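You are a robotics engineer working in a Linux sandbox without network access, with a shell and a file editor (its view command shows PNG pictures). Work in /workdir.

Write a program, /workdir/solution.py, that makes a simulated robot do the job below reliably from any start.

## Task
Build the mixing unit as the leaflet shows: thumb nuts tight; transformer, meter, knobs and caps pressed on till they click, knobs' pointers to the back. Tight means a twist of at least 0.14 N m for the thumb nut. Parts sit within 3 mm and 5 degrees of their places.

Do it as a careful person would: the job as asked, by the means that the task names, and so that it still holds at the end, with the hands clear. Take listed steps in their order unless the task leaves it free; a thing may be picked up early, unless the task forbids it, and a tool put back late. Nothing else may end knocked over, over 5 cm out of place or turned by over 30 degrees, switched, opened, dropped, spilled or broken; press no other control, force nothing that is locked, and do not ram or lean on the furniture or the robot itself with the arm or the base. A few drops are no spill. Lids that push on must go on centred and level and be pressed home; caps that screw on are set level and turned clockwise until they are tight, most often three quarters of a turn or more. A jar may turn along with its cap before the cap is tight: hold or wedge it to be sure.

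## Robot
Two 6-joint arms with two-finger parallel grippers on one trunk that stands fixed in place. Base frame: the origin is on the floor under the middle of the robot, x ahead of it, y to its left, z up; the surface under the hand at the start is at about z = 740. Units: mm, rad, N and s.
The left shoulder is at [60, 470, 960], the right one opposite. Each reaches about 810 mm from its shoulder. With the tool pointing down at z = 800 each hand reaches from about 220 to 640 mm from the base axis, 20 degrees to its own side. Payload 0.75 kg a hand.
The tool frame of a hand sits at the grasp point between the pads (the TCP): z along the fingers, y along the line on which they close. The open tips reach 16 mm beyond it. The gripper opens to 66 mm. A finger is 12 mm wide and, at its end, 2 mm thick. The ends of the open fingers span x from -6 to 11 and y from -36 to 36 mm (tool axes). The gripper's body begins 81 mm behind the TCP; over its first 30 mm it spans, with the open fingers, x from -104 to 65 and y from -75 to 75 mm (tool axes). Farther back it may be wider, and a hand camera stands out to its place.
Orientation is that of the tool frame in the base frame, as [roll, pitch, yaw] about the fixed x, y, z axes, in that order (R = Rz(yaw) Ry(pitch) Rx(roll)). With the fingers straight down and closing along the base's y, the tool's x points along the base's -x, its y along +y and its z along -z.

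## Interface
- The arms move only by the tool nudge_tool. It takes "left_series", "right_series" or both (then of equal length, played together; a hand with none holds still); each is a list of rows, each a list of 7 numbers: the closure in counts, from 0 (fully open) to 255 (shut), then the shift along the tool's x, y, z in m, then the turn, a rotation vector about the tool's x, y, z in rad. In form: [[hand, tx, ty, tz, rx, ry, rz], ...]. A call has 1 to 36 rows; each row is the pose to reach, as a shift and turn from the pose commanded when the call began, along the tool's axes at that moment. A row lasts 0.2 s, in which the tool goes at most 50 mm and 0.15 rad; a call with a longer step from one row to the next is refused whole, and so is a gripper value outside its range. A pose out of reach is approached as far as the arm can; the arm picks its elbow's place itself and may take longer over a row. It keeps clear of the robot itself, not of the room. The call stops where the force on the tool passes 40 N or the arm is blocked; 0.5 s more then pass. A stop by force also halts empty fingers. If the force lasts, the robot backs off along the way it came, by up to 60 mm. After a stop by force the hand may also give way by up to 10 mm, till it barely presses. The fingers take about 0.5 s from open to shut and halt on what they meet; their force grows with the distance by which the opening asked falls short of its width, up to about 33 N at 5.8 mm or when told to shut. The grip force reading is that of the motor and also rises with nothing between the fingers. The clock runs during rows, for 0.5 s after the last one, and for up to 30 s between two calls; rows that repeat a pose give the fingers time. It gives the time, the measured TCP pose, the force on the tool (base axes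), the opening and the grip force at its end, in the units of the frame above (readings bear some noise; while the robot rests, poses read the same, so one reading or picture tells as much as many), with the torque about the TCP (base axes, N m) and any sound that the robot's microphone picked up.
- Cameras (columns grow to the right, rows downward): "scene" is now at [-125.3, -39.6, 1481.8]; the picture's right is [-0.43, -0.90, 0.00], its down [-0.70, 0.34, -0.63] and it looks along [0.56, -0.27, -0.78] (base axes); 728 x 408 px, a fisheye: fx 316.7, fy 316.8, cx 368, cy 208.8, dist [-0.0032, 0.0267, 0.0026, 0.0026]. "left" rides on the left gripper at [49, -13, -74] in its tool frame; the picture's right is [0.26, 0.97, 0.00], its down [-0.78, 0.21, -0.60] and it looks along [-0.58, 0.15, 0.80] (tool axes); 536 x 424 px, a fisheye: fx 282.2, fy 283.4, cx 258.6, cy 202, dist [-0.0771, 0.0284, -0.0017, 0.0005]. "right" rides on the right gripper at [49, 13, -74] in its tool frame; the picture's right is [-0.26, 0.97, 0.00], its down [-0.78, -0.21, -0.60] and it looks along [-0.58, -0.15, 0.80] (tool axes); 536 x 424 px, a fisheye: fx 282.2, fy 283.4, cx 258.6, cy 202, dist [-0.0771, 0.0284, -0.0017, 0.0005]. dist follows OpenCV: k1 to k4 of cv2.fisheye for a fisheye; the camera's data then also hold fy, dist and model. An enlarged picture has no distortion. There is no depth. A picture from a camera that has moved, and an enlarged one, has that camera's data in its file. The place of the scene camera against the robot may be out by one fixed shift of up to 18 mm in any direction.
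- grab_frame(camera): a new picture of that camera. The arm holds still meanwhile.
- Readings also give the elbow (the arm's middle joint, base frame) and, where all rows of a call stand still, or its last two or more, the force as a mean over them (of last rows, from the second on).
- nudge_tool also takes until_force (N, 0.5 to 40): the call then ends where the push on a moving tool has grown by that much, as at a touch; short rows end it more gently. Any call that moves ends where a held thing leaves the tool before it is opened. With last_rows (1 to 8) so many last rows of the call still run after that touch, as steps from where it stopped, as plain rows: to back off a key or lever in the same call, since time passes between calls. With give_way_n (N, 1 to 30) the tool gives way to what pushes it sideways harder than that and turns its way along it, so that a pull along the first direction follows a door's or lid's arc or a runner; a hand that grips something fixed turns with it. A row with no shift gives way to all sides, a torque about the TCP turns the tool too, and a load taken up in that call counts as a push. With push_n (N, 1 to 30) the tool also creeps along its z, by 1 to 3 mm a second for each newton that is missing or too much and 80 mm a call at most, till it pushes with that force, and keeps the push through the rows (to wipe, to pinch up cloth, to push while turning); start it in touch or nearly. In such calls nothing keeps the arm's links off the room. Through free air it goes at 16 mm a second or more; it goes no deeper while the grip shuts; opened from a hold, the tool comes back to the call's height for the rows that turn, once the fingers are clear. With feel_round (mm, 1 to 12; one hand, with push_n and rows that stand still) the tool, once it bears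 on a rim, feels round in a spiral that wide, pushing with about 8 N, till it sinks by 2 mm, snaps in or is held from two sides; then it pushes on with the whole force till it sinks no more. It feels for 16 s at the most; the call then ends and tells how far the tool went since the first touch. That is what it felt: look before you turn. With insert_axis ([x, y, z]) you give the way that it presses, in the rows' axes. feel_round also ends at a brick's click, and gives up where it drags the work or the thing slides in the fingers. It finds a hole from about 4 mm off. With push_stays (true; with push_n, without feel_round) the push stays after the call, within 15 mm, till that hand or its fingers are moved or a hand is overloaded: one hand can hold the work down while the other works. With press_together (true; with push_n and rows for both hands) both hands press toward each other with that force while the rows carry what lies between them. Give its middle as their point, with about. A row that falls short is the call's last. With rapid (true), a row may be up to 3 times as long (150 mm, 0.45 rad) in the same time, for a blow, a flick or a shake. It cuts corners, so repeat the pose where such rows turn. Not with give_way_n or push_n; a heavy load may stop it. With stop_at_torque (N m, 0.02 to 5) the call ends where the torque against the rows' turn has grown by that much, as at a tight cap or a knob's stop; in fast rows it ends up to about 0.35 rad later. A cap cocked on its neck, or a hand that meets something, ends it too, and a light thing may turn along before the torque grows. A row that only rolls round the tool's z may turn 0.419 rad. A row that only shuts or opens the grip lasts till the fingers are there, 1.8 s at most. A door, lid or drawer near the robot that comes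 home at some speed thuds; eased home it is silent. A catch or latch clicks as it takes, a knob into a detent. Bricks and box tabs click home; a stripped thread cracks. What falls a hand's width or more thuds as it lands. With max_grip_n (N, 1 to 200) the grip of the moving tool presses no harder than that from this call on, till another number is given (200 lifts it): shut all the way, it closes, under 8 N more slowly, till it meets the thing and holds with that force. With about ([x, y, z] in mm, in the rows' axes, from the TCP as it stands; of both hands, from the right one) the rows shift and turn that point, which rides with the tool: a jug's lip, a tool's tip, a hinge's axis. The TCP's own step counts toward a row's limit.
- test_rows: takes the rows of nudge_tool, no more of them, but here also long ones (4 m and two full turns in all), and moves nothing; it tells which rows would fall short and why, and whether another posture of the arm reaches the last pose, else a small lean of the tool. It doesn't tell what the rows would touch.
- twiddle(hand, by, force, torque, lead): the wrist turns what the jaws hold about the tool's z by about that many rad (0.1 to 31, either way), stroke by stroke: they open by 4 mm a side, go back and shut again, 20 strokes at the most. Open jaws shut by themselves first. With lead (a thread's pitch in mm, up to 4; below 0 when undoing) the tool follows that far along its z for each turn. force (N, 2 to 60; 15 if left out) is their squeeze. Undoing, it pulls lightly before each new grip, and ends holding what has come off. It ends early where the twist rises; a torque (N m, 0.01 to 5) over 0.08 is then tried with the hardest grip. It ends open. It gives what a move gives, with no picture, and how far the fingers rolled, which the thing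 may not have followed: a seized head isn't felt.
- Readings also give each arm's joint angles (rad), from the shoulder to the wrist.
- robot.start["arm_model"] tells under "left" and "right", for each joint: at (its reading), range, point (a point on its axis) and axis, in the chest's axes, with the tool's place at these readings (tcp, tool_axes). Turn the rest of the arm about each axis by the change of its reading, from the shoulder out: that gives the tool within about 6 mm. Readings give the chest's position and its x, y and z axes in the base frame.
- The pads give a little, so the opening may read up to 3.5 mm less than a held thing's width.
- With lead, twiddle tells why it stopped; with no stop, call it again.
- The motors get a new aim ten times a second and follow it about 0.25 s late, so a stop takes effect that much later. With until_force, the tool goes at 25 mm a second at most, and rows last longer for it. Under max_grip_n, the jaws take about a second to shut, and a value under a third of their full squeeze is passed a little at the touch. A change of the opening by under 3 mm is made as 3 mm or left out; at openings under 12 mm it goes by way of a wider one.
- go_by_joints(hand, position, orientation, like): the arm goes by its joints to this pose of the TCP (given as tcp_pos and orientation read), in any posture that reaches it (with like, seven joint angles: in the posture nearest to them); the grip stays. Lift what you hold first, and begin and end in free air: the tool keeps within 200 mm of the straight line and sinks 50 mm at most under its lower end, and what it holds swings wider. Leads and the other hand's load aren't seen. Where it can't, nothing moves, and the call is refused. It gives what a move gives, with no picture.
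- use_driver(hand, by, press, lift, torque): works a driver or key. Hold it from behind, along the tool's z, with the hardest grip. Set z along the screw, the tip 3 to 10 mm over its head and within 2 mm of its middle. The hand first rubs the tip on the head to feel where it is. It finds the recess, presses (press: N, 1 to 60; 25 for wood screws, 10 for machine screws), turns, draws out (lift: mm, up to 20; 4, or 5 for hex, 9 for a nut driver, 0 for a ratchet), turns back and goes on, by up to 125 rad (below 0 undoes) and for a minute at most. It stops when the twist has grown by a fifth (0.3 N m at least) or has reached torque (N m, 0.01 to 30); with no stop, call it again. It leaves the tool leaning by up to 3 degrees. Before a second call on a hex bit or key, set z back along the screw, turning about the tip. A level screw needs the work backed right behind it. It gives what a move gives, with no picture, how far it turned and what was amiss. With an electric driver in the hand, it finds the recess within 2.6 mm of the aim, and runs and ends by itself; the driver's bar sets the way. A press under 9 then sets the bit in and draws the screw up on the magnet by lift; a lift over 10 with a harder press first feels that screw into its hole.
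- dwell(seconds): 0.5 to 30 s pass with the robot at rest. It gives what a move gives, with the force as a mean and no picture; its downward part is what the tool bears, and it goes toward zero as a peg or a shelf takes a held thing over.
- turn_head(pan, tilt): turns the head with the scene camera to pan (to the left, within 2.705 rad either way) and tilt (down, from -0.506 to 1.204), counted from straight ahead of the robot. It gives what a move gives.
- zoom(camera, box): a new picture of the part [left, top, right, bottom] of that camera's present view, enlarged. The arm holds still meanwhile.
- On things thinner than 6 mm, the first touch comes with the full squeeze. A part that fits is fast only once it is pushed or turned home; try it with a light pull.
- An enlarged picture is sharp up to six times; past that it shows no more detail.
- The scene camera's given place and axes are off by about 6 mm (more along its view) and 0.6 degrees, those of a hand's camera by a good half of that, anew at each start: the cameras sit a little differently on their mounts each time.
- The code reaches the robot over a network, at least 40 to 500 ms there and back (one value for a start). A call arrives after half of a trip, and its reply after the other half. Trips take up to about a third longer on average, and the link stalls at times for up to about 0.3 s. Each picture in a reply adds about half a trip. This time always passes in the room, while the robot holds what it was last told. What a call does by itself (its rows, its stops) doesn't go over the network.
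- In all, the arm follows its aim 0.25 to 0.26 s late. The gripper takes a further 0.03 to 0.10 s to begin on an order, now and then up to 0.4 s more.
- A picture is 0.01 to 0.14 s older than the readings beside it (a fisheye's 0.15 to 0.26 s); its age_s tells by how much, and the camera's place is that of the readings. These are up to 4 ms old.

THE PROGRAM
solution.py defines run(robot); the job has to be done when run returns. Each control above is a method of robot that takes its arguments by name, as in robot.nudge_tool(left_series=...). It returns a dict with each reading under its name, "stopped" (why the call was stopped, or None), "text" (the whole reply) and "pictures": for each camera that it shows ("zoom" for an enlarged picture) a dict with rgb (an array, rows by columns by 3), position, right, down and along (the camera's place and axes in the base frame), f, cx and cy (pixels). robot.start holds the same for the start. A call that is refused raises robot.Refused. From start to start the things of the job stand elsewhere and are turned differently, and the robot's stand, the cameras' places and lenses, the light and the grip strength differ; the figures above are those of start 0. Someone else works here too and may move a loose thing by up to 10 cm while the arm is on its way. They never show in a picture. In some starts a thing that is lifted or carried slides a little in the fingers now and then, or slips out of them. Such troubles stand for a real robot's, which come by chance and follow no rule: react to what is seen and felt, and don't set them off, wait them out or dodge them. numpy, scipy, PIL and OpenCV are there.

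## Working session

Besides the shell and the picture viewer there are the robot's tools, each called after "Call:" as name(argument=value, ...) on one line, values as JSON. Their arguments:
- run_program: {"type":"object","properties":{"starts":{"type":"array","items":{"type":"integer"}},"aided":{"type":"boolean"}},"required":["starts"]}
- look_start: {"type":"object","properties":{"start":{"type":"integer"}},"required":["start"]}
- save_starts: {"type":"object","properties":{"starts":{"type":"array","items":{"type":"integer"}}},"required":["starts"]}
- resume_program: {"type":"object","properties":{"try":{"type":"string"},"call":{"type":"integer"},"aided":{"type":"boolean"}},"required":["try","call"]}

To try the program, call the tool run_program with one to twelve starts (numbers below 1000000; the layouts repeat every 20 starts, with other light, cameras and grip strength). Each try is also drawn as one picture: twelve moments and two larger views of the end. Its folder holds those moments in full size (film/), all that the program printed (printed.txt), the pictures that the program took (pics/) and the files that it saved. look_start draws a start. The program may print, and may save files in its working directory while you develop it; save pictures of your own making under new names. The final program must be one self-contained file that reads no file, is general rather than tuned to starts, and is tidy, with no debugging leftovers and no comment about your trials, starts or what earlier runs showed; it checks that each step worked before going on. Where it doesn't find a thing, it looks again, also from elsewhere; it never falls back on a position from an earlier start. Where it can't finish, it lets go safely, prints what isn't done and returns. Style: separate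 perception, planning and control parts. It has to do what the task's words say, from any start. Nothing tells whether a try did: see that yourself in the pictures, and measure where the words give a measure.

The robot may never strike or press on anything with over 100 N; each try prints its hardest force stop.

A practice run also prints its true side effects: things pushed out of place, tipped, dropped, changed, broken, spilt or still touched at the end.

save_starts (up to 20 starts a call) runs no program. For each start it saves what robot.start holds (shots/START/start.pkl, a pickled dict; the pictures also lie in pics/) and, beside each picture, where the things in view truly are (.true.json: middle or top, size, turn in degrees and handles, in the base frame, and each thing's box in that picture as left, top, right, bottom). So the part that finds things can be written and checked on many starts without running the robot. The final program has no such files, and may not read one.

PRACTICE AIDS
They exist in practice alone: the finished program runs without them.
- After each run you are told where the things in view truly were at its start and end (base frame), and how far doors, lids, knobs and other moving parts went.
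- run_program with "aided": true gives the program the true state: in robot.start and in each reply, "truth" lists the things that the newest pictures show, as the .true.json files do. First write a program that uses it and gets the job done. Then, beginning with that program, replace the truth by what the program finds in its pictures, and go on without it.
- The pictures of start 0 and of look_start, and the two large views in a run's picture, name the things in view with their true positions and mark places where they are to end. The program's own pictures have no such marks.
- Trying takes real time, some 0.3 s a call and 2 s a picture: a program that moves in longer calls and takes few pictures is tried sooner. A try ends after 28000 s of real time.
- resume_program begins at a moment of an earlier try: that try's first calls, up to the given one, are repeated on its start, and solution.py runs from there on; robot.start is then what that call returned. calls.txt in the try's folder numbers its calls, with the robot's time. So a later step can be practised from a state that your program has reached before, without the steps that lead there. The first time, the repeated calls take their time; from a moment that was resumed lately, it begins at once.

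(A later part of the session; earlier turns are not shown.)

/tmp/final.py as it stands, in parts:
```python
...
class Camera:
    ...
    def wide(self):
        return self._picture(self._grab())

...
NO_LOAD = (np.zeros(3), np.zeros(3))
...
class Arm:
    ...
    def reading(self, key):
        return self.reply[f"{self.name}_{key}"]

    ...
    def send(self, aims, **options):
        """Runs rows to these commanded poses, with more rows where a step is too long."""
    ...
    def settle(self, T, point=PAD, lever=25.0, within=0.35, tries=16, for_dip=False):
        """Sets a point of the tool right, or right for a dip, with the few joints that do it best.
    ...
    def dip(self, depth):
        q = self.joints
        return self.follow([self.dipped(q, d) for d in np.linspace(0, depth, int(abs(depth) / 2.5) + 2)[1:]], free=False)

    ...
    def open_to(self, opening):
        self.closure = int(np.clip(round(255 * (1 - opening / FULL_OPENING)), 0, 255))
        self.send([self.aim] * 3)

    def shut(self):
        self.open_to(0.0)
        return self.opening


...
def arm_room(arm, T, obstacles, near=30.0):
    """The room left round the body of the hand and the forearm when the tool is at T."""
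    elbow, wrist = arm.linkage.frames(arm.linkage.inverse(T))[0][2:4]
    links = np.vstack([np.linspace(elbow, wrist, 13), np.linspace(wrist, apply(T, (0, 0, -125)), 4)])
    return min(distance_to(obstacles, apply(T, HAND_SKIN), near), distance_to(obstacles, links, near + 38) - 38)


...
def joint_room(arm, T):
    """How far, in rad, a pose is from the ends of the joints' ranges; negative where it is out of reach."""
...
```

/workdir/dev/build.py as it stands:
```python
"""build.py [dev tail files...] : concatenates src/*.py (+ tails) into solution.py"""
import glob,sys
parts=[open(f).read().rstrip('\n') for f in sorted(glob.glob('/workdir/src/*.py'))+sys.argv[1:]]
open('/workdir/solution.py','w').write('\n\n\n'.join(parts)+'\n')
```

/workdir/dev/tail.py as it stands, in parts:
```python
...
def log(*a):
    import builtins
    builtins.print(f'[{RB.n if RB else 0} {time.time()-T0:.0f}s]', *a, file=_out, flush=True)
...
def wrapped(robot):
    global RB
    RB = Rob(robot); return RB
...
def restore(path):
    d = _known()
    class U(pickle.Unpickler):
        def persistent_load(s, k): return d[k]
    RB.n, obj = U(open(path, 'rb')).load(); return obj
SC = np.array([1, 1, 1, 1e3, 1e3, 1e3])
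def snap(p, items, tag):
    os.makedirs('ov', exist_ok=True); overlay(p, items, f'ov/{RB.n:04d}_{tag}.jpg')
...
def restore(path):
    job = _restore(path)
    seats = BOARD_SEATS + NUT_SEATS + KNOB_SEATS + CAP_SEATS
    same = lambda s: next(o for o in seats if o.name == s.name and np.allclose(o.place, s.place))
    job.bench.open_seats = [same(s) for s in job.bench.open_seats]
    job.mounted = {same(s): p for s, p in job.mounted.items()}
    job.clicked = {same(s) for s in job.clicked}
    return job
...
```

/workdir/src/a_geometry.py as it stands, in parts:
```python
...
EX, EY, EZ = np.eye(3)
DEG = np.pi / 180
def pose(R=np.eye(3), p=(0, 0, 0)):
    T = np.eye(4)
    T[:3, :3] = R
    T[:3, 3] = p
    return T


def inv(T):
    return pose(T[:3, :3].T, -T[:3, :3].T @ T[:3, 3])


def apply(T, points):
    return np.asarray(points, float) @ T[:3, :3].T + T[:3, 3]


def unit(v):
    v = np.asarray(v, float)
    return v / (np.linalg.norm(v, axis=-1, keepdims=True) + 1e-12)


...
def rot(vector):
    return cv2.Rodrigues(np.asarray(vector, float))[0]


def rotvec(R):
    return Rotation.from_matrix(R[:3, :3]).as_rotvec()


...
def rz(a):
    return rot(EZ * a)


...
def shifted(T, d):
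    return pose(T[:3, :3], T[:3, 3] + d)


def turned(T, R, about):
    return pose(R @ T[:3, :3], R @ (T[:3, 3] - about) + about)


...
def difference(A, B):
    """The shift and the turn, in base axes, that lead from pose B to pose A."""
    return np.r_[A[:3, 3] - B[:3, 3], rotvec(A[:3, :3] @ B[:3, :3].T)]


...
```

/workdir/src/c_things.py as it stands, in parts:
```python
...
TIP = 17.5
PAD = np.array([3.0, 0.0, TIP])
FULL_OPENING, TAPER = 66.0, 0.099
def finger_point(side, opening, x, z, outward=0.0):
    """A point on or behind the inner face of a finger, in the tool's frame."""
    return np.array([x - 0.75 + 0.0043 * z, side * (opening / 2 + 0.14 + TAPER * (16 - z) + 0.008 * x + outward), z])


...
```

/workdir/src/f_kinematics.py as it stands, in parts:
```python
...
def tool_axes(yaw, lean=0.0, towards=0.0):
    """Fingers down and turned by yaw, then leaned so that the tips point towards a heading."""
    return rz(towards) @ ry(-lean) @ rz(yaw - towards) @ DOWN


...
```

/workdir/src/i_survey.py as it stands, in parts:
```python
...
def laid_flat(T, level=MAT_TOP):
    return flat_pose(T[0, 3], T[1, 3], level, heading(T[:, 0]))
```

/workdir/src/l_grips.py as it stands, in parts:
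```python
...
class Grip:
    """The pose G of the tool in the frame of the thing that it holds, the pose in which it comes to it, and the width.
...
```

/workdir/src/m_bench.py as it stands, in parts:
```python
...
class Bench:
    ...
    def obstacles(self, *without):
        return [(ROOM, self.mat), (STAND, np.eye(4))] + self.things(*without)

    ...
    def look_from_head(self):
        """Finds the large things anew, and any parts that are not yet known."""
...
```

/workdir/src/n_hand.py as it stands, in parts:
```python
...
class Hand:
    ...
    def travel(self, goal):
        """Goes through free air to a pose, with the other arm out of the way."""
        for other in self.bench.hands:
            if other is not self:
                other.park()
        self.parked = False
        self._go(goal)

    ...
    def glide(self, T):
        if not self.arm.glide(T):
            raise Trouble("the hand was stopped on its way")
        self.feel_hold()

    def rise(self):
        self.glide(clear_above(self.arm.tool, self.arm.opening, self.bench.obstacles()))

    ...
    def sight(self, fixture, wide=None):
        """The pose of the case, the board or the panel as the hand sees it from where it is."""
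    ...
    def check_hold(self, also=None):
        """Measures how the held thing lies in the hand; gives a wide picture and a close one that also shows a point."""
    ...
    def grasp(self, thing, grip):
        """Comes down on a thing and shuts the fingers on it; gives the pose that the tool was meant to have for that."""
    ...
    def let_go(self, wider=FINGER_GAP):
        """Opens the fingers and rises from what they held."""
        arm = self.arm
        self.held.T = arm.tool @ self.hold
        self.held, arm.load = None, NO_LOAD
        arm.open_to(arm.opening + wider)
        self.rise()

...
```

View /tmp/r85.png

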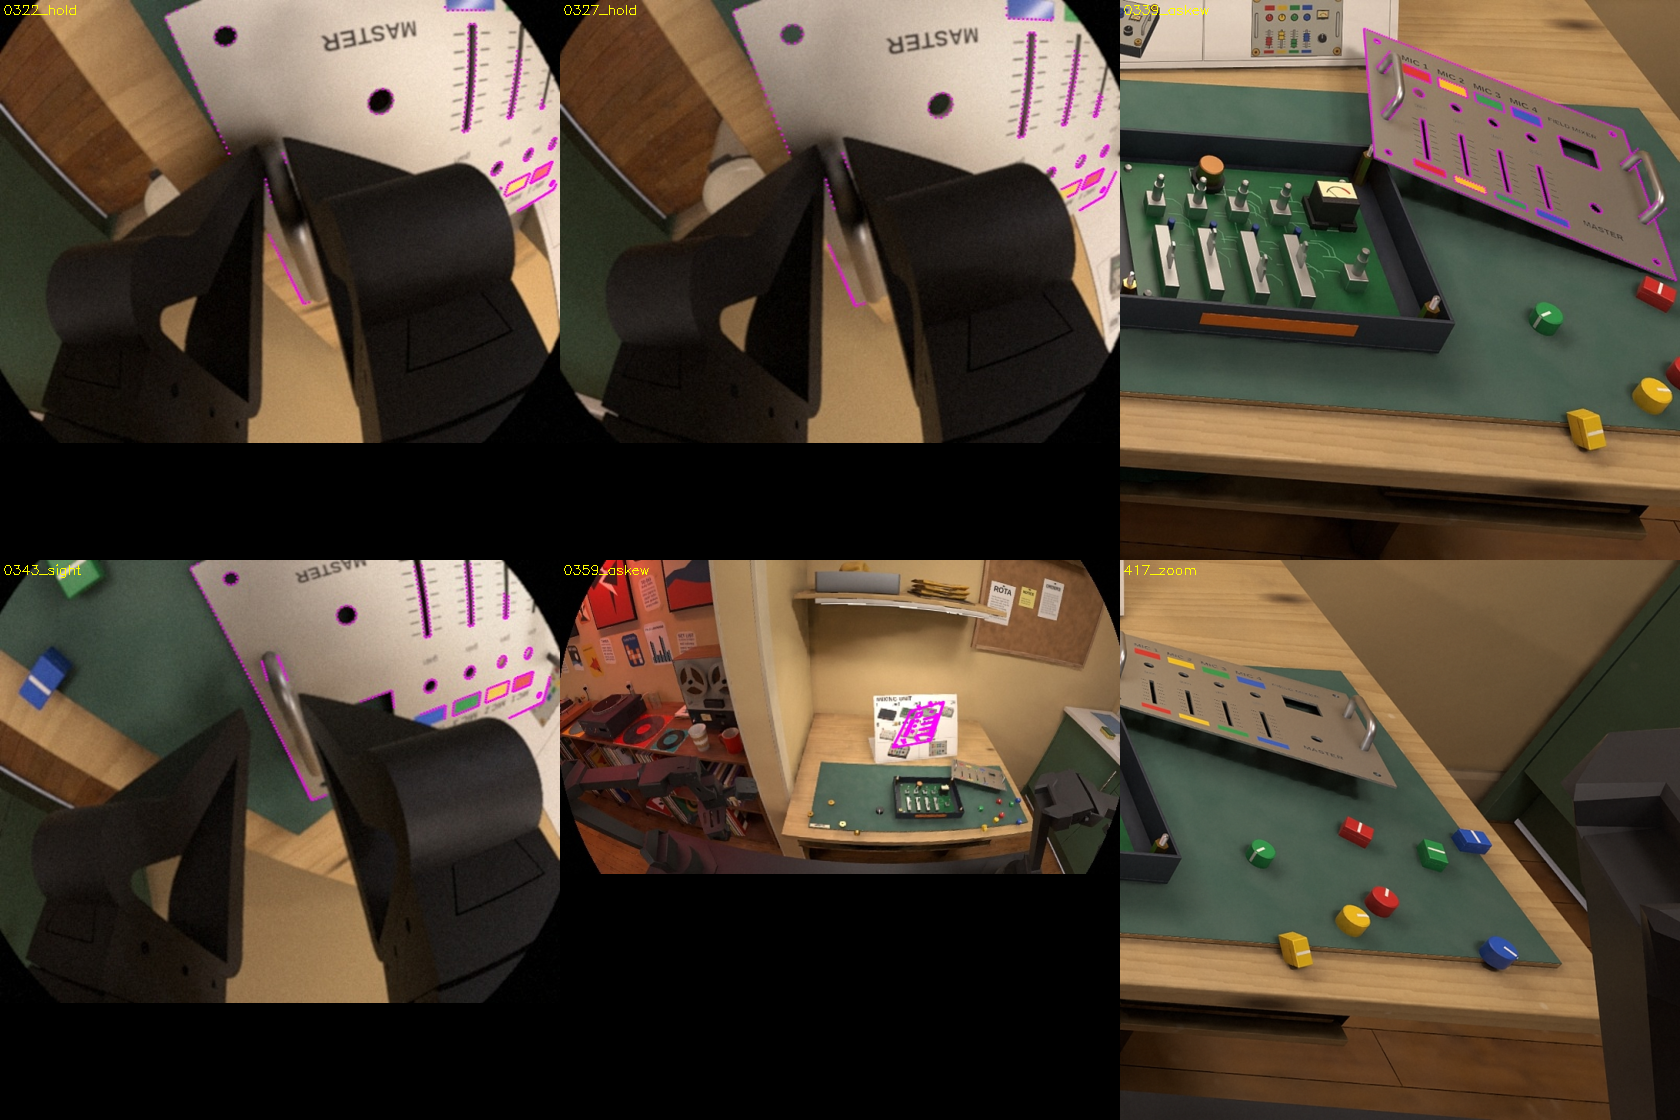

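```bash
cd /workdir; cat > dev/e24.py <<'EOF'
# edge grips for the panel, with a shake as a measure of the margin
def _edge(x=0, lean=0, roll=13, sink=6.0, spare=9, near=2.0):
    r = roll * DEG
    w = (4 + 13 * np.cos(r - TAPER) + 32.2 * np.sin(r - TAPER)) / np.cos(TAPER)
    z = 0.3 + 5 * abs(np.sin(lean * DEG))
    grip = Grip(np.array([x, -130 + w / 2 * np.cos(r), z + w / 2 * np.sin(r)]), 0.0, lean * DEG, w, 0)
    grip.G = turned(grip.G, rot(EX * r), apply(grip.G, PAD))
    grip.coming = shifted(grip.G, (0, spare / 2 - near, 3.5 + spare / 2 * np.sin(r)))
    grip.sink, grip.opening = sink, w + spare
    return grip
def _leg(x=-32.5, lean=10, yaw=-7, roll=1.0, sink=6.0, z=7.5):
    grip = Grip(np.array([x, -117, z]), yaw * DEG, lean * DEG, 8.0, 0)
    grip.G = grip.coming = turned(grip.G, rot(rz(yaw * DEG) @ EX * roll * TAPER), apply(grip.G, PAD))
    grip.sink, grip.opening = sink, 19.0
    return grip
VARIANTS = [(_edge, dict(lean=10, roll=13, x=0)), (_edge, dict(lean=10, roll=18, x=0)), (_edge, dict(lean=10, roll=10, x=0)), (_edge, dict(lean=12, roll=13, x=-15)), (_edge, dict(lean=15, roll=25, x=0)),
            (_edge, dict(lean=3, roll=13, x=-10)), (_edge, dict(lean=20, roll=13, x=0)), (_leg, dict(lean=0)), (_leg, dict(lean=5))]
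def run(robot):
    robot = wrapped(robot)
    job = restore('/workdir/runs/048_start274/s4.ck')
    hand, panel = job.hand, job.bench.panel
    arm = hand.arm
    home = panel.T.copy()
    for make, v in VARIANTS:
        grip = make(**v)
        down = None
        try:
            log('ROOM', v, joint_room(arm, shifted(panel.T @ grip.coming, EZ * 38)), arm_room(arm, panel.T @ grip.coming, job.bench.obstacles()))
            T = hand.grasp(panel, grip)
            down = arm.tool
            first = hand.hold
            arm.load = (hand.hold[:3, 3], -panel.weight * EZ)
            log('VARIANT', v, 'shut', arm.opening, round(grip.width, 1), arm.reading('grasp_force'), arm.reading('contact_force'), 'off', difference(inv(panel.T) @ down @ pose(p=PAD), grip.G @ pose(p=PAD)) * SC)
            hand.glide(shifted(down, EZ * 30))
            res = []
            for amp, way in ((0, EZ), (16, EZ), (28, EZ), (25, EX), (45, EZ), (45, -EY)):
                if amp:
                    A = arm.aim
                    arm.send([shifted(A, way * amp), A, shifted(A, way * amp), A], rapid=True)
                hand.check_hold()
                d = difference(hand.hold @ inv(first) @ pose(p=PAD), pose(p=PAD)) * SC
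                res.append((amp, round(d[2], 1), d[3:].round().tolist(), arm.opening))
                if abs(d[3:]).max() > 130: break
            log('RESULT', v, res)
            hand.glide(shifted(home @ inv(hand.hold), EZ * 6)); arm.dip(6)
            hand.let_go(); panel.T = laid_flat(panel.T)
        except Trouble as e:
            log('TROUBLE', v, e)
            if hand.held:
                arm.glide(shifted(down, EZ * 8))
                hand.held = None; arm.load = NO_LOAD
                arm.open_to(36); hand.rise()
            job.bench.look_from_head()
    log('END')
EOF
python3 dev/build.py dev/tail.py dev/e24.py
```

```text
(no output)
```

Call:
resume_program(try="048_start274", call=312)

```text
start 274: the program ran to its end; ended at 865 s after 155 calls; force stops 0; side effects: none; picture: runs/050_start274/film.png
truly, at the start (base frame, mm): circuit board middle [584.0, 7.0, 771.0], turned -90.0 degrees; mixing unit panel middle [579.0, -598.0, 766.0], turned -90.0 degrees; copper transformer middle [375.0, 67.0, 760.0], turned -24.0 degrees; level meter middle [457.0, -31.0, 760.0], turned 72.0 degrees; gain knob middle [380.0, -609.0, 756.0], turned -126.0 degrees; fader cap middle [452.0, -627.0, 755.0], turned -37.0 degrees; thumb nut middle [328.0, -29.0, 750.0], turned 85.0 degrees; gain knob middle [360.0, -573.0, 756.0], turned 180.0 degrees; fader cap middle [332.0, -512.0, 753.0], turned 106.0 degrees; thumb nut middle [356.0, 22.0, 754.0], turned -160.0 degrees; gain knob middle [421.0, -523.0, 756.0], turned 24.0 degrees; fader cap middle [432.0, -685.0, 755.0], turned 71.0 degrees; thumb nut middle [448.0, 71.0, 754.0], turned 130.0 degrees; gain knob middle [340.0, -682.0, 756.0], turned 125.0 degrees; fader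 cap middle [450.0, -732.0, 755.0], turned -5.0 degrees; thumb nut middle [388.0, 141.0, 754.0], turned -90.0 degrees
truly, at the end (base frame, mm): circuit board middle [479.0, -298.0, 783.0], turned -91.0 degrees; mixing unit panel middle [629.0, -625.0, 766.0], turned -116.0 degrees; copper transformer middle [537.0, -273.0, 774.0], turned -60.0 degrees; level meter middle [506.0, -373.0, 779.0], turned -91.0 degrees; gain knob middle [380.0, -609.0, 756.0], turned -126.0 degrees; fader cap middle [452.0, -627.0, 755.0], turned -37.0 degrees; thumb nut middle [328.0, -29.0, 750.0], turned 85.0 degrees; gain knob middle [360.0, -573.0, 756.0], turned 180.0 degrees; fader cap middle [331.0, -512.0, 753.0], turned 106.0 degrees; thumb nut middle [356.0, 22.0, 754.0], turned -160.0 degrees; gain knob middle [421.0, -523.0, 756.0], turned 24.0 degrees; fader cap middle [432.0, -685.0, 755.0], turned 71.0 degrees; thumb nut middle [448.0, 71.0, 754.0], turned 130.0 degrees; gain knob middle [340.0, -682.0, 756.0], turned 125.0 degrees; fader cap middle [450.0, -732.0, 755.0], turned -5.0 degrees; thumb nut middle [384.0, 149.0, 750.0], turned -123.0 degrees
```

```bash
cd /workdir; grep "ROOM\|VARIANT\|RESULT\|TROUBLE\|shut\|>>" runs/050_start274/out.txt | sed 's/np.float64//g' | cut -c1-330
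```

```text
[312 0s] ROOM {'lean': 10, 'roll': 13, 'x': 0} 0.2360349509231782 30.0
[321 8s]     shut 3.0 21.104094275324258
[323 12s] TROUBLE {'lean': 10, 'roll': 13, 'x': 0} the fingers did not close on the panel as they should
[330 23s] ROOM {'lean': 10, 'roll': 18, 'x': 0} 0.1479973273258635 30.0
[339 34s]     shut 3.0 23.691051821595774
[341 37s] TROUBLE {'lean': 10, 'roll': 18, 'x': 0} the fingers did not close on the panel as they should
[348 51s] ROOM {'lean': 10, 'roll': 10, 'x': 0} 0.19113348849305548 30.0
[356 60s]     shut 3.0 19.488205838257198
[358 63s] TROUBLE {'lean': 10, 'roll': 10, 'x': 0} the fingers did not close on the panel as they should
[365 74s] ROOM {'lean': 12, 'roll': 13, 'x': -15} 0.2202090514434142 30.0
[373 81s] VARIANT {'lean': 12, 'roll': 13, 'x': -15} shut 20.0 21.1 27.3 [2.6, -2.5, -0.4] off [-1.98  2.22 -0.93  2.43  6.95  2.95]
[374 84s] TROUBLE {'lean': 12, 'roll': 13, 'x': -15} the panel has slipped out of the grip
[384 98s] ROOM {'lean': 15, 'roll': 25, 'x': 0} 0.05997301423381577 30.0
[394 107s]     shut 3.3 27.05708138374533
[396 112s] TROUBLE {'lean': 15, 'roll': 25, 'x': 0} the fingers did not close on the panel as they should
[403 123s] ROOM {'lean': 3, 'roll': 13, 'x': -10} -13.738308856629033 30.0
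[407 129s] TROUBLE {'lean': 3, 'roll': 13, 'x': -10} the panel does not lie as it seemed to
[414 140s] ROOM {'lean': 20, 'roll': 13, 'x': 0} 0.24077531513364706 30.0
[424 151s]     shut 3.0 21.104094275324258
[426 155s] TROUBLE {'lean': 20, 'roll': 13, 'x': 0} the fingers did not close on the panel as they should
[433 167s] ROOM {'lean': 0} 0.11662781196404828 30.0
[441 176s] VARIANT {'lean': 0} shut 8.1 8.0 27.7 [-2.5, 2.1, 0.9] off [ 1.31  0.05 -0.48  2.19  2.8   6.27]
[443 181s] TROUBLE {'lean': 0} the panel is not in the hand as it should be
[453 212s] ROOM {'lean': 5} 0.25533066865161985 30.0
[461 225s] VARIANT {'lean': 5} shut 7.8 8.0 27.3 [-1.4, 0.0, 1.0] off [-2.1   0.18 -4.41  2.19  9.76  0.61]
[463 230s] RESULT {'lean': 5} [(0, (0.0), [68.0, 15.0, 172.0], 8.9)]
```

```bash
cd /workdir; grep -n "HAND\b.*=" src/f_kinematics.py; cat > dev/e25.py <<'EOF'
# hook grips for the panel
def _hook(tilt, w, c, x=0.0, deeper=0.0, lean=0.0):
    t = tilt * DEG; b = t - TAPER
    R = rot(-EX * t) @ tool_axes(0.0, lean * DEG, 0.0)
    s = (32.5 - (4 + c) * np.sin(b) - 1.6 * np.sin(t)) / np.cos(b) + deeper
    bar = finger_point(1, w, 3.0, TIP - s) - (4 + c) * unit(np.array([0, 1, TAPER]))
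    return pose(R, np.array([x, -117, 32.5]) - R @ bar)
VARIANTS = [dict(tilt=47), dict(tilt=44), dict(tilt=50), dict(tilt=47, deeper=2.0), dict(tilt=47, x=-12), dict(tilt=47, deeper=-2.0)]
def run(robot):
    robot = wrapped(robot)
    job = restore('/workdir/runs/048_start274/s4.ck')
    hand, panel = job.hand, job.bench.panel
    arm = hand.arm
    home = panel.T.copy()
    for v in VARIANTS:
        down = None
        C, G = _hook(w=16, c=2.0, **v), _hook(w=1.0, c=0.0, **v)
        back = pose(p=unit(np.array([0, TAPER, -1])))[:3, 3]
        try:
            log('ROOM', v, joint_room(arm, panel.T @ C @ pose(p=back * 58)), joint_room(arm, panel.T @ C), arm_room(arm, panel.T @ G, job.bench.obstacles()))
            hand.travel(panel.T @ C @ pose(p=back * 58))
            arm.open_to(16)
            seen = hand.sight(panel)
            hand.glide(seen @ C @ pose(p=back * 44))
            arm.settle(seen @ C @ pose(p=back * 44), within=1.0, tries=2)
            hand.glide(seen @ C @ pose(p=back * 12))
            hand.glide(seen @ C)
            log('IN', difference(inv(seen) @ arm.tool @ pose(p=PAD), C @ pose(p=PAD)) * SC, arm.reading('contact_force'))
            snap(hand.camera.wide(), [(panel.shape, seen)], 'in')
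            arm.closure = 255
            arm.glide(shifted(seen @ G, -EZ * 1.5), free=False)
            arm.shut()
            down = arm.tool
            grip = Grip(np.zeros(3), 0, 0, 1.5); grip.G = G
            hand.held, hand.grip, hand.hold = panel, grip, inv(G)
            log('VARIANT', v, 'shut', arm.opening, arm.reading('grasp_force'), arm.reading('contact_force'), 'off', difference(inv(seen) @ down @ pose(p=PAD), G @ pose(p=PAD)) * SC)
            hand.check_hold()
            first = hand.hold
            arm.load = (hand.hold[:3, 3], -panel.weight * EZ)
            hand.glide(shifted(turned(down, rot(EX * (v['tilt'] - 42) * DEG), apply(seen, (0, -117, 32.5))), EZ * 30))
            hand.hold = turned(first, rot(-down[0, :3] * (v['tilt'] - 42) * DEG), apply(first, (0, -117, 32.5)))
            res = []
            for amp, way in ((0, EZ), (28, EZ), (25, EX), (45, EZ), (45, -EY)):
                if amp:
                    A = arm.aim
                    arm.send([shifted(A, way * amp), A, shifted(A, way * amp), A], rapid=True)
                hand.check_hold()
                H = inv(hand.hold)
                res.append((amp, apply(hand.hold, (0, -130, 2.5)).round(1).tolist(), (rotvec(H @ inv(pose(tool_axes(0.0)))) / DEG).round(1).tolist(), arm.opening))
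            log('RESULT', v, res)
            hand.glide(shifted(home @ inv(hand.hold), EZ * 6)); arm.dip(6)
            seen = laid_flat(arm.tool @ hand.hold)
            hand.glide(seen @ G)
            hand.held = None; arm.load = NO_LOAD
            arm.closure = int(255 * (1 - 16 / 66))
            arm.glide(seen @ C @ pose(p=back * 3), free=False)
            hand.glide(seen @ C @ pose(p=back * 58))
            panel.T = seen
        except Trouble as e:
            log('TROUBLE', v, e)
            if hand.held:
                arm.glide(shifted(down, EZ * 8))
                hand.held = None; arm.load = NO_LOAD
                arm.open_to(24); hand.glide(arm.tool @ pose(p=back * 58))
            job.bench.look_from_head()
    log('END')
EOF
python3 dev/build.py dev/tail.py dev/e25.py
```

```text
5:UPPER_ARM, FOREARM, HAND, ELBOW_OFFSET = 305.9, 300.0, 199.8, 0.1965
```

Call:
resume_program(try="048_start274", call=312)

```text
start 274: the program ran to its end; ended at 814 s after 152 calls; force stops 0; side effects: none; picture: runs/051_start274/film.png
truly, at the start (base frame, mm): circuit board middle [584.0, 7.0, 771.0], turned -90.0 degrees; mixing unit panel middle [579.0, -598.0, 766.0], turned -90.0 degrees; copper transformer middle [375.0, 67.0, 760.0], turned -24.0 degrees; level meter middle [457.0, -31.0, 760.0], turned 72.0 degrees; gain knob middle [380.0, -609.0, 756.0], turned -126.0 degrees; fader cap middle [452.0, -627.0, 755.0], turned -37.0 degrees; thumb nut middle [328.0, -29.0, 750.0], turned 85.0 degrees; gain knob middle [360.0, -573.0, 756.0], turned 180.0 degrees; fader cap middle [332.0, -512.0, 753.0], turned 106.0 degrees; thumb nut middle [356.0, 22.0, 754.0], turned -160.0 degrees; gain knob middle [421.0, -523.0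, 756.0], turned 24.0 degrees; fader cap middle [432.0, -685.0, 755.0], turned 71.0 degrees; thumb nut middle [448.0, 71.0, 754.0], turned 130.0 degrees; gain knob middle [340.0, -682.0, 756.0], turned 125.0 degrees; fader cap middle [450.0, -732.0, 755.0], turned -5.0 degrees; thumb nut middle [388.0, 141.0, 754.0], turned -90.0 degrees
truly, at the end (base frame, mm): circuit board middle [479.0, -298.0, 783.0], turned -91.0 degrees; mixing unit panel middle [578.0, -601.0, 766.0], turned -91.0 degrees; copper transformer middle [537.0, -273.0, 774.0], turned -60.0 degrees; level meter middle [506.0, -372.0, 779.0], turned -91.0 degrees; gain knob middle [380.0, -609.0, 756.0], turned -126.0 degrees; fader cap middle [452.0, -627.0, 755.0], turned -37.0 degrees; thumb nut middle [328.0, -29.0, 750.0], turned 85.0 degrees; gain knob middle [360.0, -573.0, 756.0], turned 180.0 degrees; fader cap middle [331.0, -512.0, 753.0], turned 106.0 degrees; thumb nut middle [356.0, 22.0, 754.0], turned -160.0 degrees; gain knob middle [421.0, -523.0, 756.0], turned 24.0 degrees; fader cap middle [432.0, -685.0, 755.0], turned 71.0 degrees; thumb nut middle [448.0, 71.0, 754.0], turned 130.0 degrees; gain knob middle [340.0, -682.0, 756.0], turned 125.0 degrees; fader cap middle [450.0, -732.0, 755.0], turned -5.0 degrees; thumb nut middle [388.0, 141.0, 754.0], turned -90.0 degrees
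```

```bash
cd /workdir; grep -v "settle\|parts \[" runs/051_start274/out.txt | sed 's/np.float64//g' | cut -c1-400 | head -70; ls runs/051_start274/ov | head -12 | tr '\n' ' '
```

```text
[312 0s] ROOM {'tilt': 47} 0.28730263540594886 0.18684026751037278 10.046684073360325
[316 4s]     sight panel [0.85] 77 [-0.37 -0.22 -0.36 -7.07  0.28  1.  ]
[321 7s] IN [-1.4   0.89 -2.18  2.66  6.14 -0.54] [0.4, 0.2, 0.0]
[324 10s] VARIANT {'tilt': 47} shut 0.7 28.0 [-1.6, -0.1, -2.0] off [-1.39 -1.89 -1.39  0.92 12.21  4.52]
[325 13s]     hold 0.79 [ -1.23  -2.07   0.97 -31.95  -4.14   5.34] 0.7 28.0
[327 18s]     hold 0.56 [ -0.58  -2.4   -0.95  -8.1   11.18 -52.87] 0.4 28.0
[327 18s] TROUBLE {'tilt': 47} the panel is not in the hand as it should be
[337 31s]    refound case 0.83 [ 0.43 -0.21 -0.01  0.04 -0.03 -1.32]
[337 31s]    refound panel 0.98 [ 0.35 -7.27 -0.01  0.09 -0.05 -3.12]
[337 37s] ROOM {'tilt': 44} 0.2986614321101763 0.19232400491854232 15.642306918319832
[341 42s]     sight panel [0.87] 80 [-0.51 -0.16 -0.08 -5.81 -0.58  3.48]
[345 44s] IN [-0.4  -0.56 -1.99 -2.61 -0.51 -1.03] [2.8, -0.9, -1.0]
[348 47s] VARIANT {'tilt': 44} shut 0.7 27.7 [-1.2, -0.8, 0.2] off [-2.21 -3.02 -1.95 -2.2   9.44 -1.97]
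[349 49s]     hold 0.75 [  0.28  -1.88   0.6  -28.23  10.07   4.51] 0.7 27.7
[351 55s]     hold 0.58 [ 0.02 -1.05  4.61 67.11  8.17 -7.16] 1.1 28.1
[351 55s] TROUBLE {'tilt': 44} the panel is not in the hand as it should be
[361 67s]    refound case 0.83 [ 0.01  0.01 -0.01  0.04 -0.03  0.01]
[361 68s]    refound panel 0.98 [ 0.66 -6.24 -0.01  0.08 -0.05 -9.21]
[361 73s] ROOM {'tilt': 50} 0.26165536063586997 0.16256961486628455 4.474172031072726
[365 78s]     sight panel [0.88] 67 [-0.22 -0.16  0.11 -6.2   0.28  1.89]
[369 81s] IN [-1.26 -0.19 -1.44 -1.47  4.34 -0.72] [-0.6, 0.4, -0.7]
[372 85s] VARIANT {'tilt': 50} shut 0.4 28.1 [3.1, -0.4, 0.7] off [-1.14 -2.05 -1.78 -5.13 11.46  4.36]
[373 88s]     hold 0.74 [ -0.99  -2.22   1.31 -36.67  -2.7    7.36] 0.4 28.1
[375 93s]     hold 0.64 [  0.5   -2.12   0.95  81.67  42.15 -32.08] 0.4 28.8
[377 95s]     hold 0.85 [ -0.31  -1.31  -1.61  35.42 -28.77  20.86] 0.4 28.4
[379 97s]     hold 0.78 [ 0.17 -0.07 -0.45 -7.36 -5.03 12.96] 0.4 28.4
[381 99s]     hold 0.83 [ 0.02 -0.03  0.21 10.2   7.01 -8.74] 0.0 28.3
[384 101s]     hold 0.8 [-0.01 -0.09 -0.18 -3.26 -3.85  4.78] 0.4 28.4
[384 101s] RESULT {'tilt': 50} [(0, [1.6, 6.9, 10.9], [-39.4, -2.7, -0.4], 0.4), (28, [1.3, 5.8, 9.5], [-37.4, -0.7, 0.2], 0.4), (25, [1.4, 5.6, 9.0], [-37.8, -0.2, 0.8], 0.4), (45, [1.4, 5.7, 9.3], [-37.2, -0.7, 0.5], 0.0), (45, [1.4, 5.6, 9.1], [-37.4, -0.4, 0.6], 0.4)]
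[389 109s] ROOM {'tilt': 47, 'deeper': 2.0} 0.2882845727411207 0.1873338714945693 8.827495386155988
[393 111s]     sight panel [0.85] 69 [ 1.16  0.36 -0.05 -6.38 -1.62  7.21]
[396 113s] IN [-0.14  0.91 -0.49 -0.2   1.18  0.22] [4.0, -0.7, -1.1]
[399 116s] VARIANT {'tilt': 47, 'deeper': 2.0} shut 0.7 27.9 [0.8, -1.2, -1.8] off [-1.11 -1.95 -0.79 -4.75  6.34  6.36]
[400 119s]     hold 0.79 [  0.04  -2.13   2.57 -34.4    7.2    5.94] 0.7 27.9
[402 124s]     hold 0.52 [  0.44  -0.88   3.49  65.04  28.3  -16.04] 0.4 28.0
[402 124s] TROUBLE {'tilt': 47, 'deeper': 2.0} the panel is not in the hand as it should be
[412 134s]    refound case 0.83 [ 0.03 -0.01 -0.01  0.04 -0.03 -0.08]
[412 134s]    refound panel 0.98 [  1.07 -10.59  -0.01   0.08  -0.04 -20.37]
[412 140s] ROOM {'tilt': 47, 'x': -12} 0.31493757647182624 0.21389704777348043 10.046684073360325
[416 145s]     sight panel [0.87] 81 [-0.23 -0.18  0.06 -6.16  0.59  2.6 ]
[419 148s] IN [-0.74  1.88 -1.62  2.67  4.01  4.32] [-2.4, 1.3, -1.5]
[422 151s] VARIANT {'tilt': 47, 'x': -12} shut 1.5 28.3 [1.6, -1.4, -1.7] off [ 0.   -0.6  -0.22 -2.25  2.17  3.36]
[423 152s]     hold 0.79 [  1.73  -1.88   2.82 -30.     1.79  -4.3 ] 1.5 28.3
[425 157s]     hold 0.61 [  0.26  -2.35   1.89  82.04  40.46 -38.85] 1.1 28.0
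[425 157s] TROUBLE {'tilt': 47, 'x': -12} the panel is not in the hand as it should be
[435 169s]    refound case 0.83 [ 0.    0.   -0.01  0.04 -0.03  0.17]
[435 169s]    refound panel 0.98 [ -1.1   -7.35  -0.01   0.09  -0.04 -11.34]
[435 175s] ROOM {'tilt': 47, 'deeper': -2.0} 0.2792094669825171 0.17760363274897675 11.265872760564775
[439 180s]     sight panel [0.86] 75 [-0.35 -0.14  0.14 -6.17 -0.25  3.32]
[444 184s] IN [-1.05  0.51 -1.16  1.55  7.88 -2.22] [0.8, 0.9, -0.3]
[447 188s] VARIANT {'tilt': 47, 'deeper': -2.0} shut 1.5 28.1 [-0.3, 0.0, -2.1] off [-1.57 -1.96 -0.5  -1.15  8.    2.93]
[448 189s]     hold 0.78 [ -0.59  -2.05   2.21 -29.74   2.43   7.91] 1.5 28.1
[450 193s]     hold 0.65 [  0.99  -2.6    2.36 125.2   76.74 -44.21] 1.1 28.2
[452 198s]     hold 0.72 [ -0.87  -1.36  -1.68  19.75 -51.23  17.34] 1.1 28.0
[454 202s]     hold 0.82 [  0.28   0.35  -2.07 -14.69 -12.29  21.97] 1.1 27.9
[456 206s]     hold 0.81 [  0.06  -1.37  -0.1   33.83  13.76 -13.97] 1.1 27.5
[459 210s]     hold 0.79 [ -0.12   1.18  -0.47 -29.99 -16.92  15.87] 1.1 27.9
[459 210s] RESULT {'tilt': 47, 'deeper': -2.0} [(0, [2.6, 6.2, 17.3], [-36.5, -5.0, -0.2], 1.1), (28, [1.6, 4.8, 15.8], [-35.4, -1.8, -0.1], 1.1), (25, [1.8, 5.1, 13.6], [-36.2, -0.7, 0.9], 1.1), (45, [1.9, 3.9, 13.7], [-34.3, -1.7, 0.4], 1.1), (45, [1.7, 4.9, 13.1], [-36.0, -0.5, 0.9], 1.1)]
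[464 219s] END
0316_sight.jpg 0322_in.jpg 0325_hold.jpg 0327_hold.jpg 0341_sight.jpg 0346_in.jpg 0349_hold.jpg 0351_hold.jpg 0365_sight.jpg 0370_in.jpg 0373_hold.jpg 0375_hold.jpg 
```

```bash
cd /workdir; ls; ls src; wc -l src/*.py; cp -r src backup/src_1940; ls backup; cat dev/e25.py
```

```text
__pycache__
backup
dev
pics
runs
shots
solution.py
src
start0
a_geometry.py
b_shape.py
c_things.py
d_vision.py
f_kinematics.py
g_cameras.py
h_control.py
i_survey.py
j_parts.py
k_planning.py
l_grips.py
m_bench.py
n_hand.py
p_job.py
   117 src/a_geometry.py
   121 src/b_shape.py
   294 src/c_things.py
   284 src/d_vision.py
    96 src/f_kinematics.py
    91 src/g_cameras.py
   199 src/h_control.py
   141 src/i_survey.py
   282 src/j_parts.py
   178 src/k_planning.py
   242 src/l_grips.py
   252 src/m_bench.py
   498 src/n_hand.py
   297 src/p_job.py
  3092 total
src_0
src_0630
src_0700
src_0745
src_0800
src_0845
src_0910
src_1020
src_1130
src_1200
src_1310
src_1450
src_1620
src_1800
src_1940
# hook grips for the panel
def _hook(tilt, w, c, x=0.0, deeper=0.0, lean=0.0):
    t = tilt * DEG; b = t - TAPER
    R = rot(-EX * t) @ tool_axes(0.0, lean * DEG, 0.0)
    s = (32.5 - (4 + c) * np.sin(b) - 1.6 * np.sin(t)) / np.cos(b) + deeper
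    bar = finger_point(1, w, 3.0, TIP - s) - (4 + c) * unit(np.array([0, 1, TAPER]))
    return pose(R, np.array([x, -117, 32.5]) - R @ bar)
VARIANTS = [dict(tilt=47), dict(tilt=44), dict(tilt=50), dict(tilt=47, deeper=2.0), dict(tilt=47, x=-12), dict(tilt=47, deeper=-2.0)]
def run(robot):
    robot = wrapped(robot)
    job = restore('/workdir/runs/048_start274/s4.ck')
    hand, panel = job.hand, job.bench.panel
    arm = hand.arm
    home = panel.T.copy()
    for v in VARIANTS:
        down = None
        C, G = _hook(w=16, c=2.0, **v), _hook(w=1.0, c=0.0, **v)
        back = pose(p=unit(np.array([0, TAPER, -1])))[:3, 3]
        try:
            log('ROOM', v, joint_room(arm, panel.T @ C @ pose(p=back * 58)), joint_room(arm, panel.T @ C), arm_room(arm, panel.T @ G, job.bench.obstacles()))
            hand.travel(panel.T @ C @ pose(p=back * 58))
            arm.open_to(16)
            seen = hand.sight(panel)
            hand.glide(seen @ C @ pose(p=back * 44))
            arm.settle(seen @ C @ pose(p=back * 44), within=1.0, tries=2)
            hand.glide(seen @ C @ pose(p=back * 12))
            hand.glide(seen @ C)
            log('IN', difference(inv(seen) @ arm.tool @ pose(p=PAD), C @ pose(p=PAD)) * SC, arm.reading('contact_force'))
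            snap(hand.camera.wide(), [(panel.shape, seen)], 'in')
            arm.closure = 255
            arm.glide(shifted(seen @ G, -EZ * 1.5), free=False)
            arm.shut()
            down = arm.tool
            grip = Grip(np.zeros(3), 0, 0, 1.5); grip.G = G
            hand.held, hand.grip, hand.hold = panel, grip, inv(G)
            log('VARIANT', v, 'shut', arm.opening, arm.reading('grasp_force'), arm.reading('contact_force'), 'off', difference(inv(seen) @ down @ pose(p=PAD), G @ pose(p=PAD)) * SC)
            hand.check_hold()
            first = hand.hold
            arm.load = (hand.hold[:3, 3], -panel.weight * EZ)
            hand.glide(shifted(turned(down, rot(EX * (v['tilt'] - 42) * DEG), apply(seen, (0, -117, 32.5))), EZ * 30))
            hand.hold = turned(first, rot(-down[0, :3] * (v['tilt'] - 42) * DEG), apply(first, (0, -117, 32.5)))
            res = []
            for amp, way in ((0, EZ), (28, EZ), (25, EX), (45, EZ), (45, -EY)):
                if amp:
                    A = arm.aim
                    arm.send([shifted(A, way * amp), A, shifted(A, way * amp), A], rapid=True)
                hand.check_hold()
                H = inv(hand.hold)
                res.append((amp, apply(hand.hold, (0, -130, 2.5)).round(1).tolist(), (rotvec(H @ inv(pose(tool_axes(0.0)))) / DEG).round(1).tolist(), arm.opening))
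            log('RESULT', v, res)
            hand.glide(shifted(home @ inv(hand.hold), EZ * 6)); arm.dip(6)
            seen = laid_flat(arm.tool @ hand.hold)
            hand.glide(seen @ G)
            hand.held = None; arm.load = NO_LOAD
            arm.closure = int(255 * (1 - 16 / 66))
            arm.glide(seen @ C @ pose(p=back * 3), free=False)
            hand.glide(seen @ C @ pose(p=back * 58))
            panel.T = seen
        except Trouble as e:
            log('TROUBLE', v, e)
            if hand.held:
                arm.glide(shifted(down, EZ * 8))
                hand.held = None; arm.load = NO_LOAD
                arm.open_to(24); hand.glide(arm.tool @ pose(p=back * 58))
            job.bench.look_from_head()
    log('END')
```

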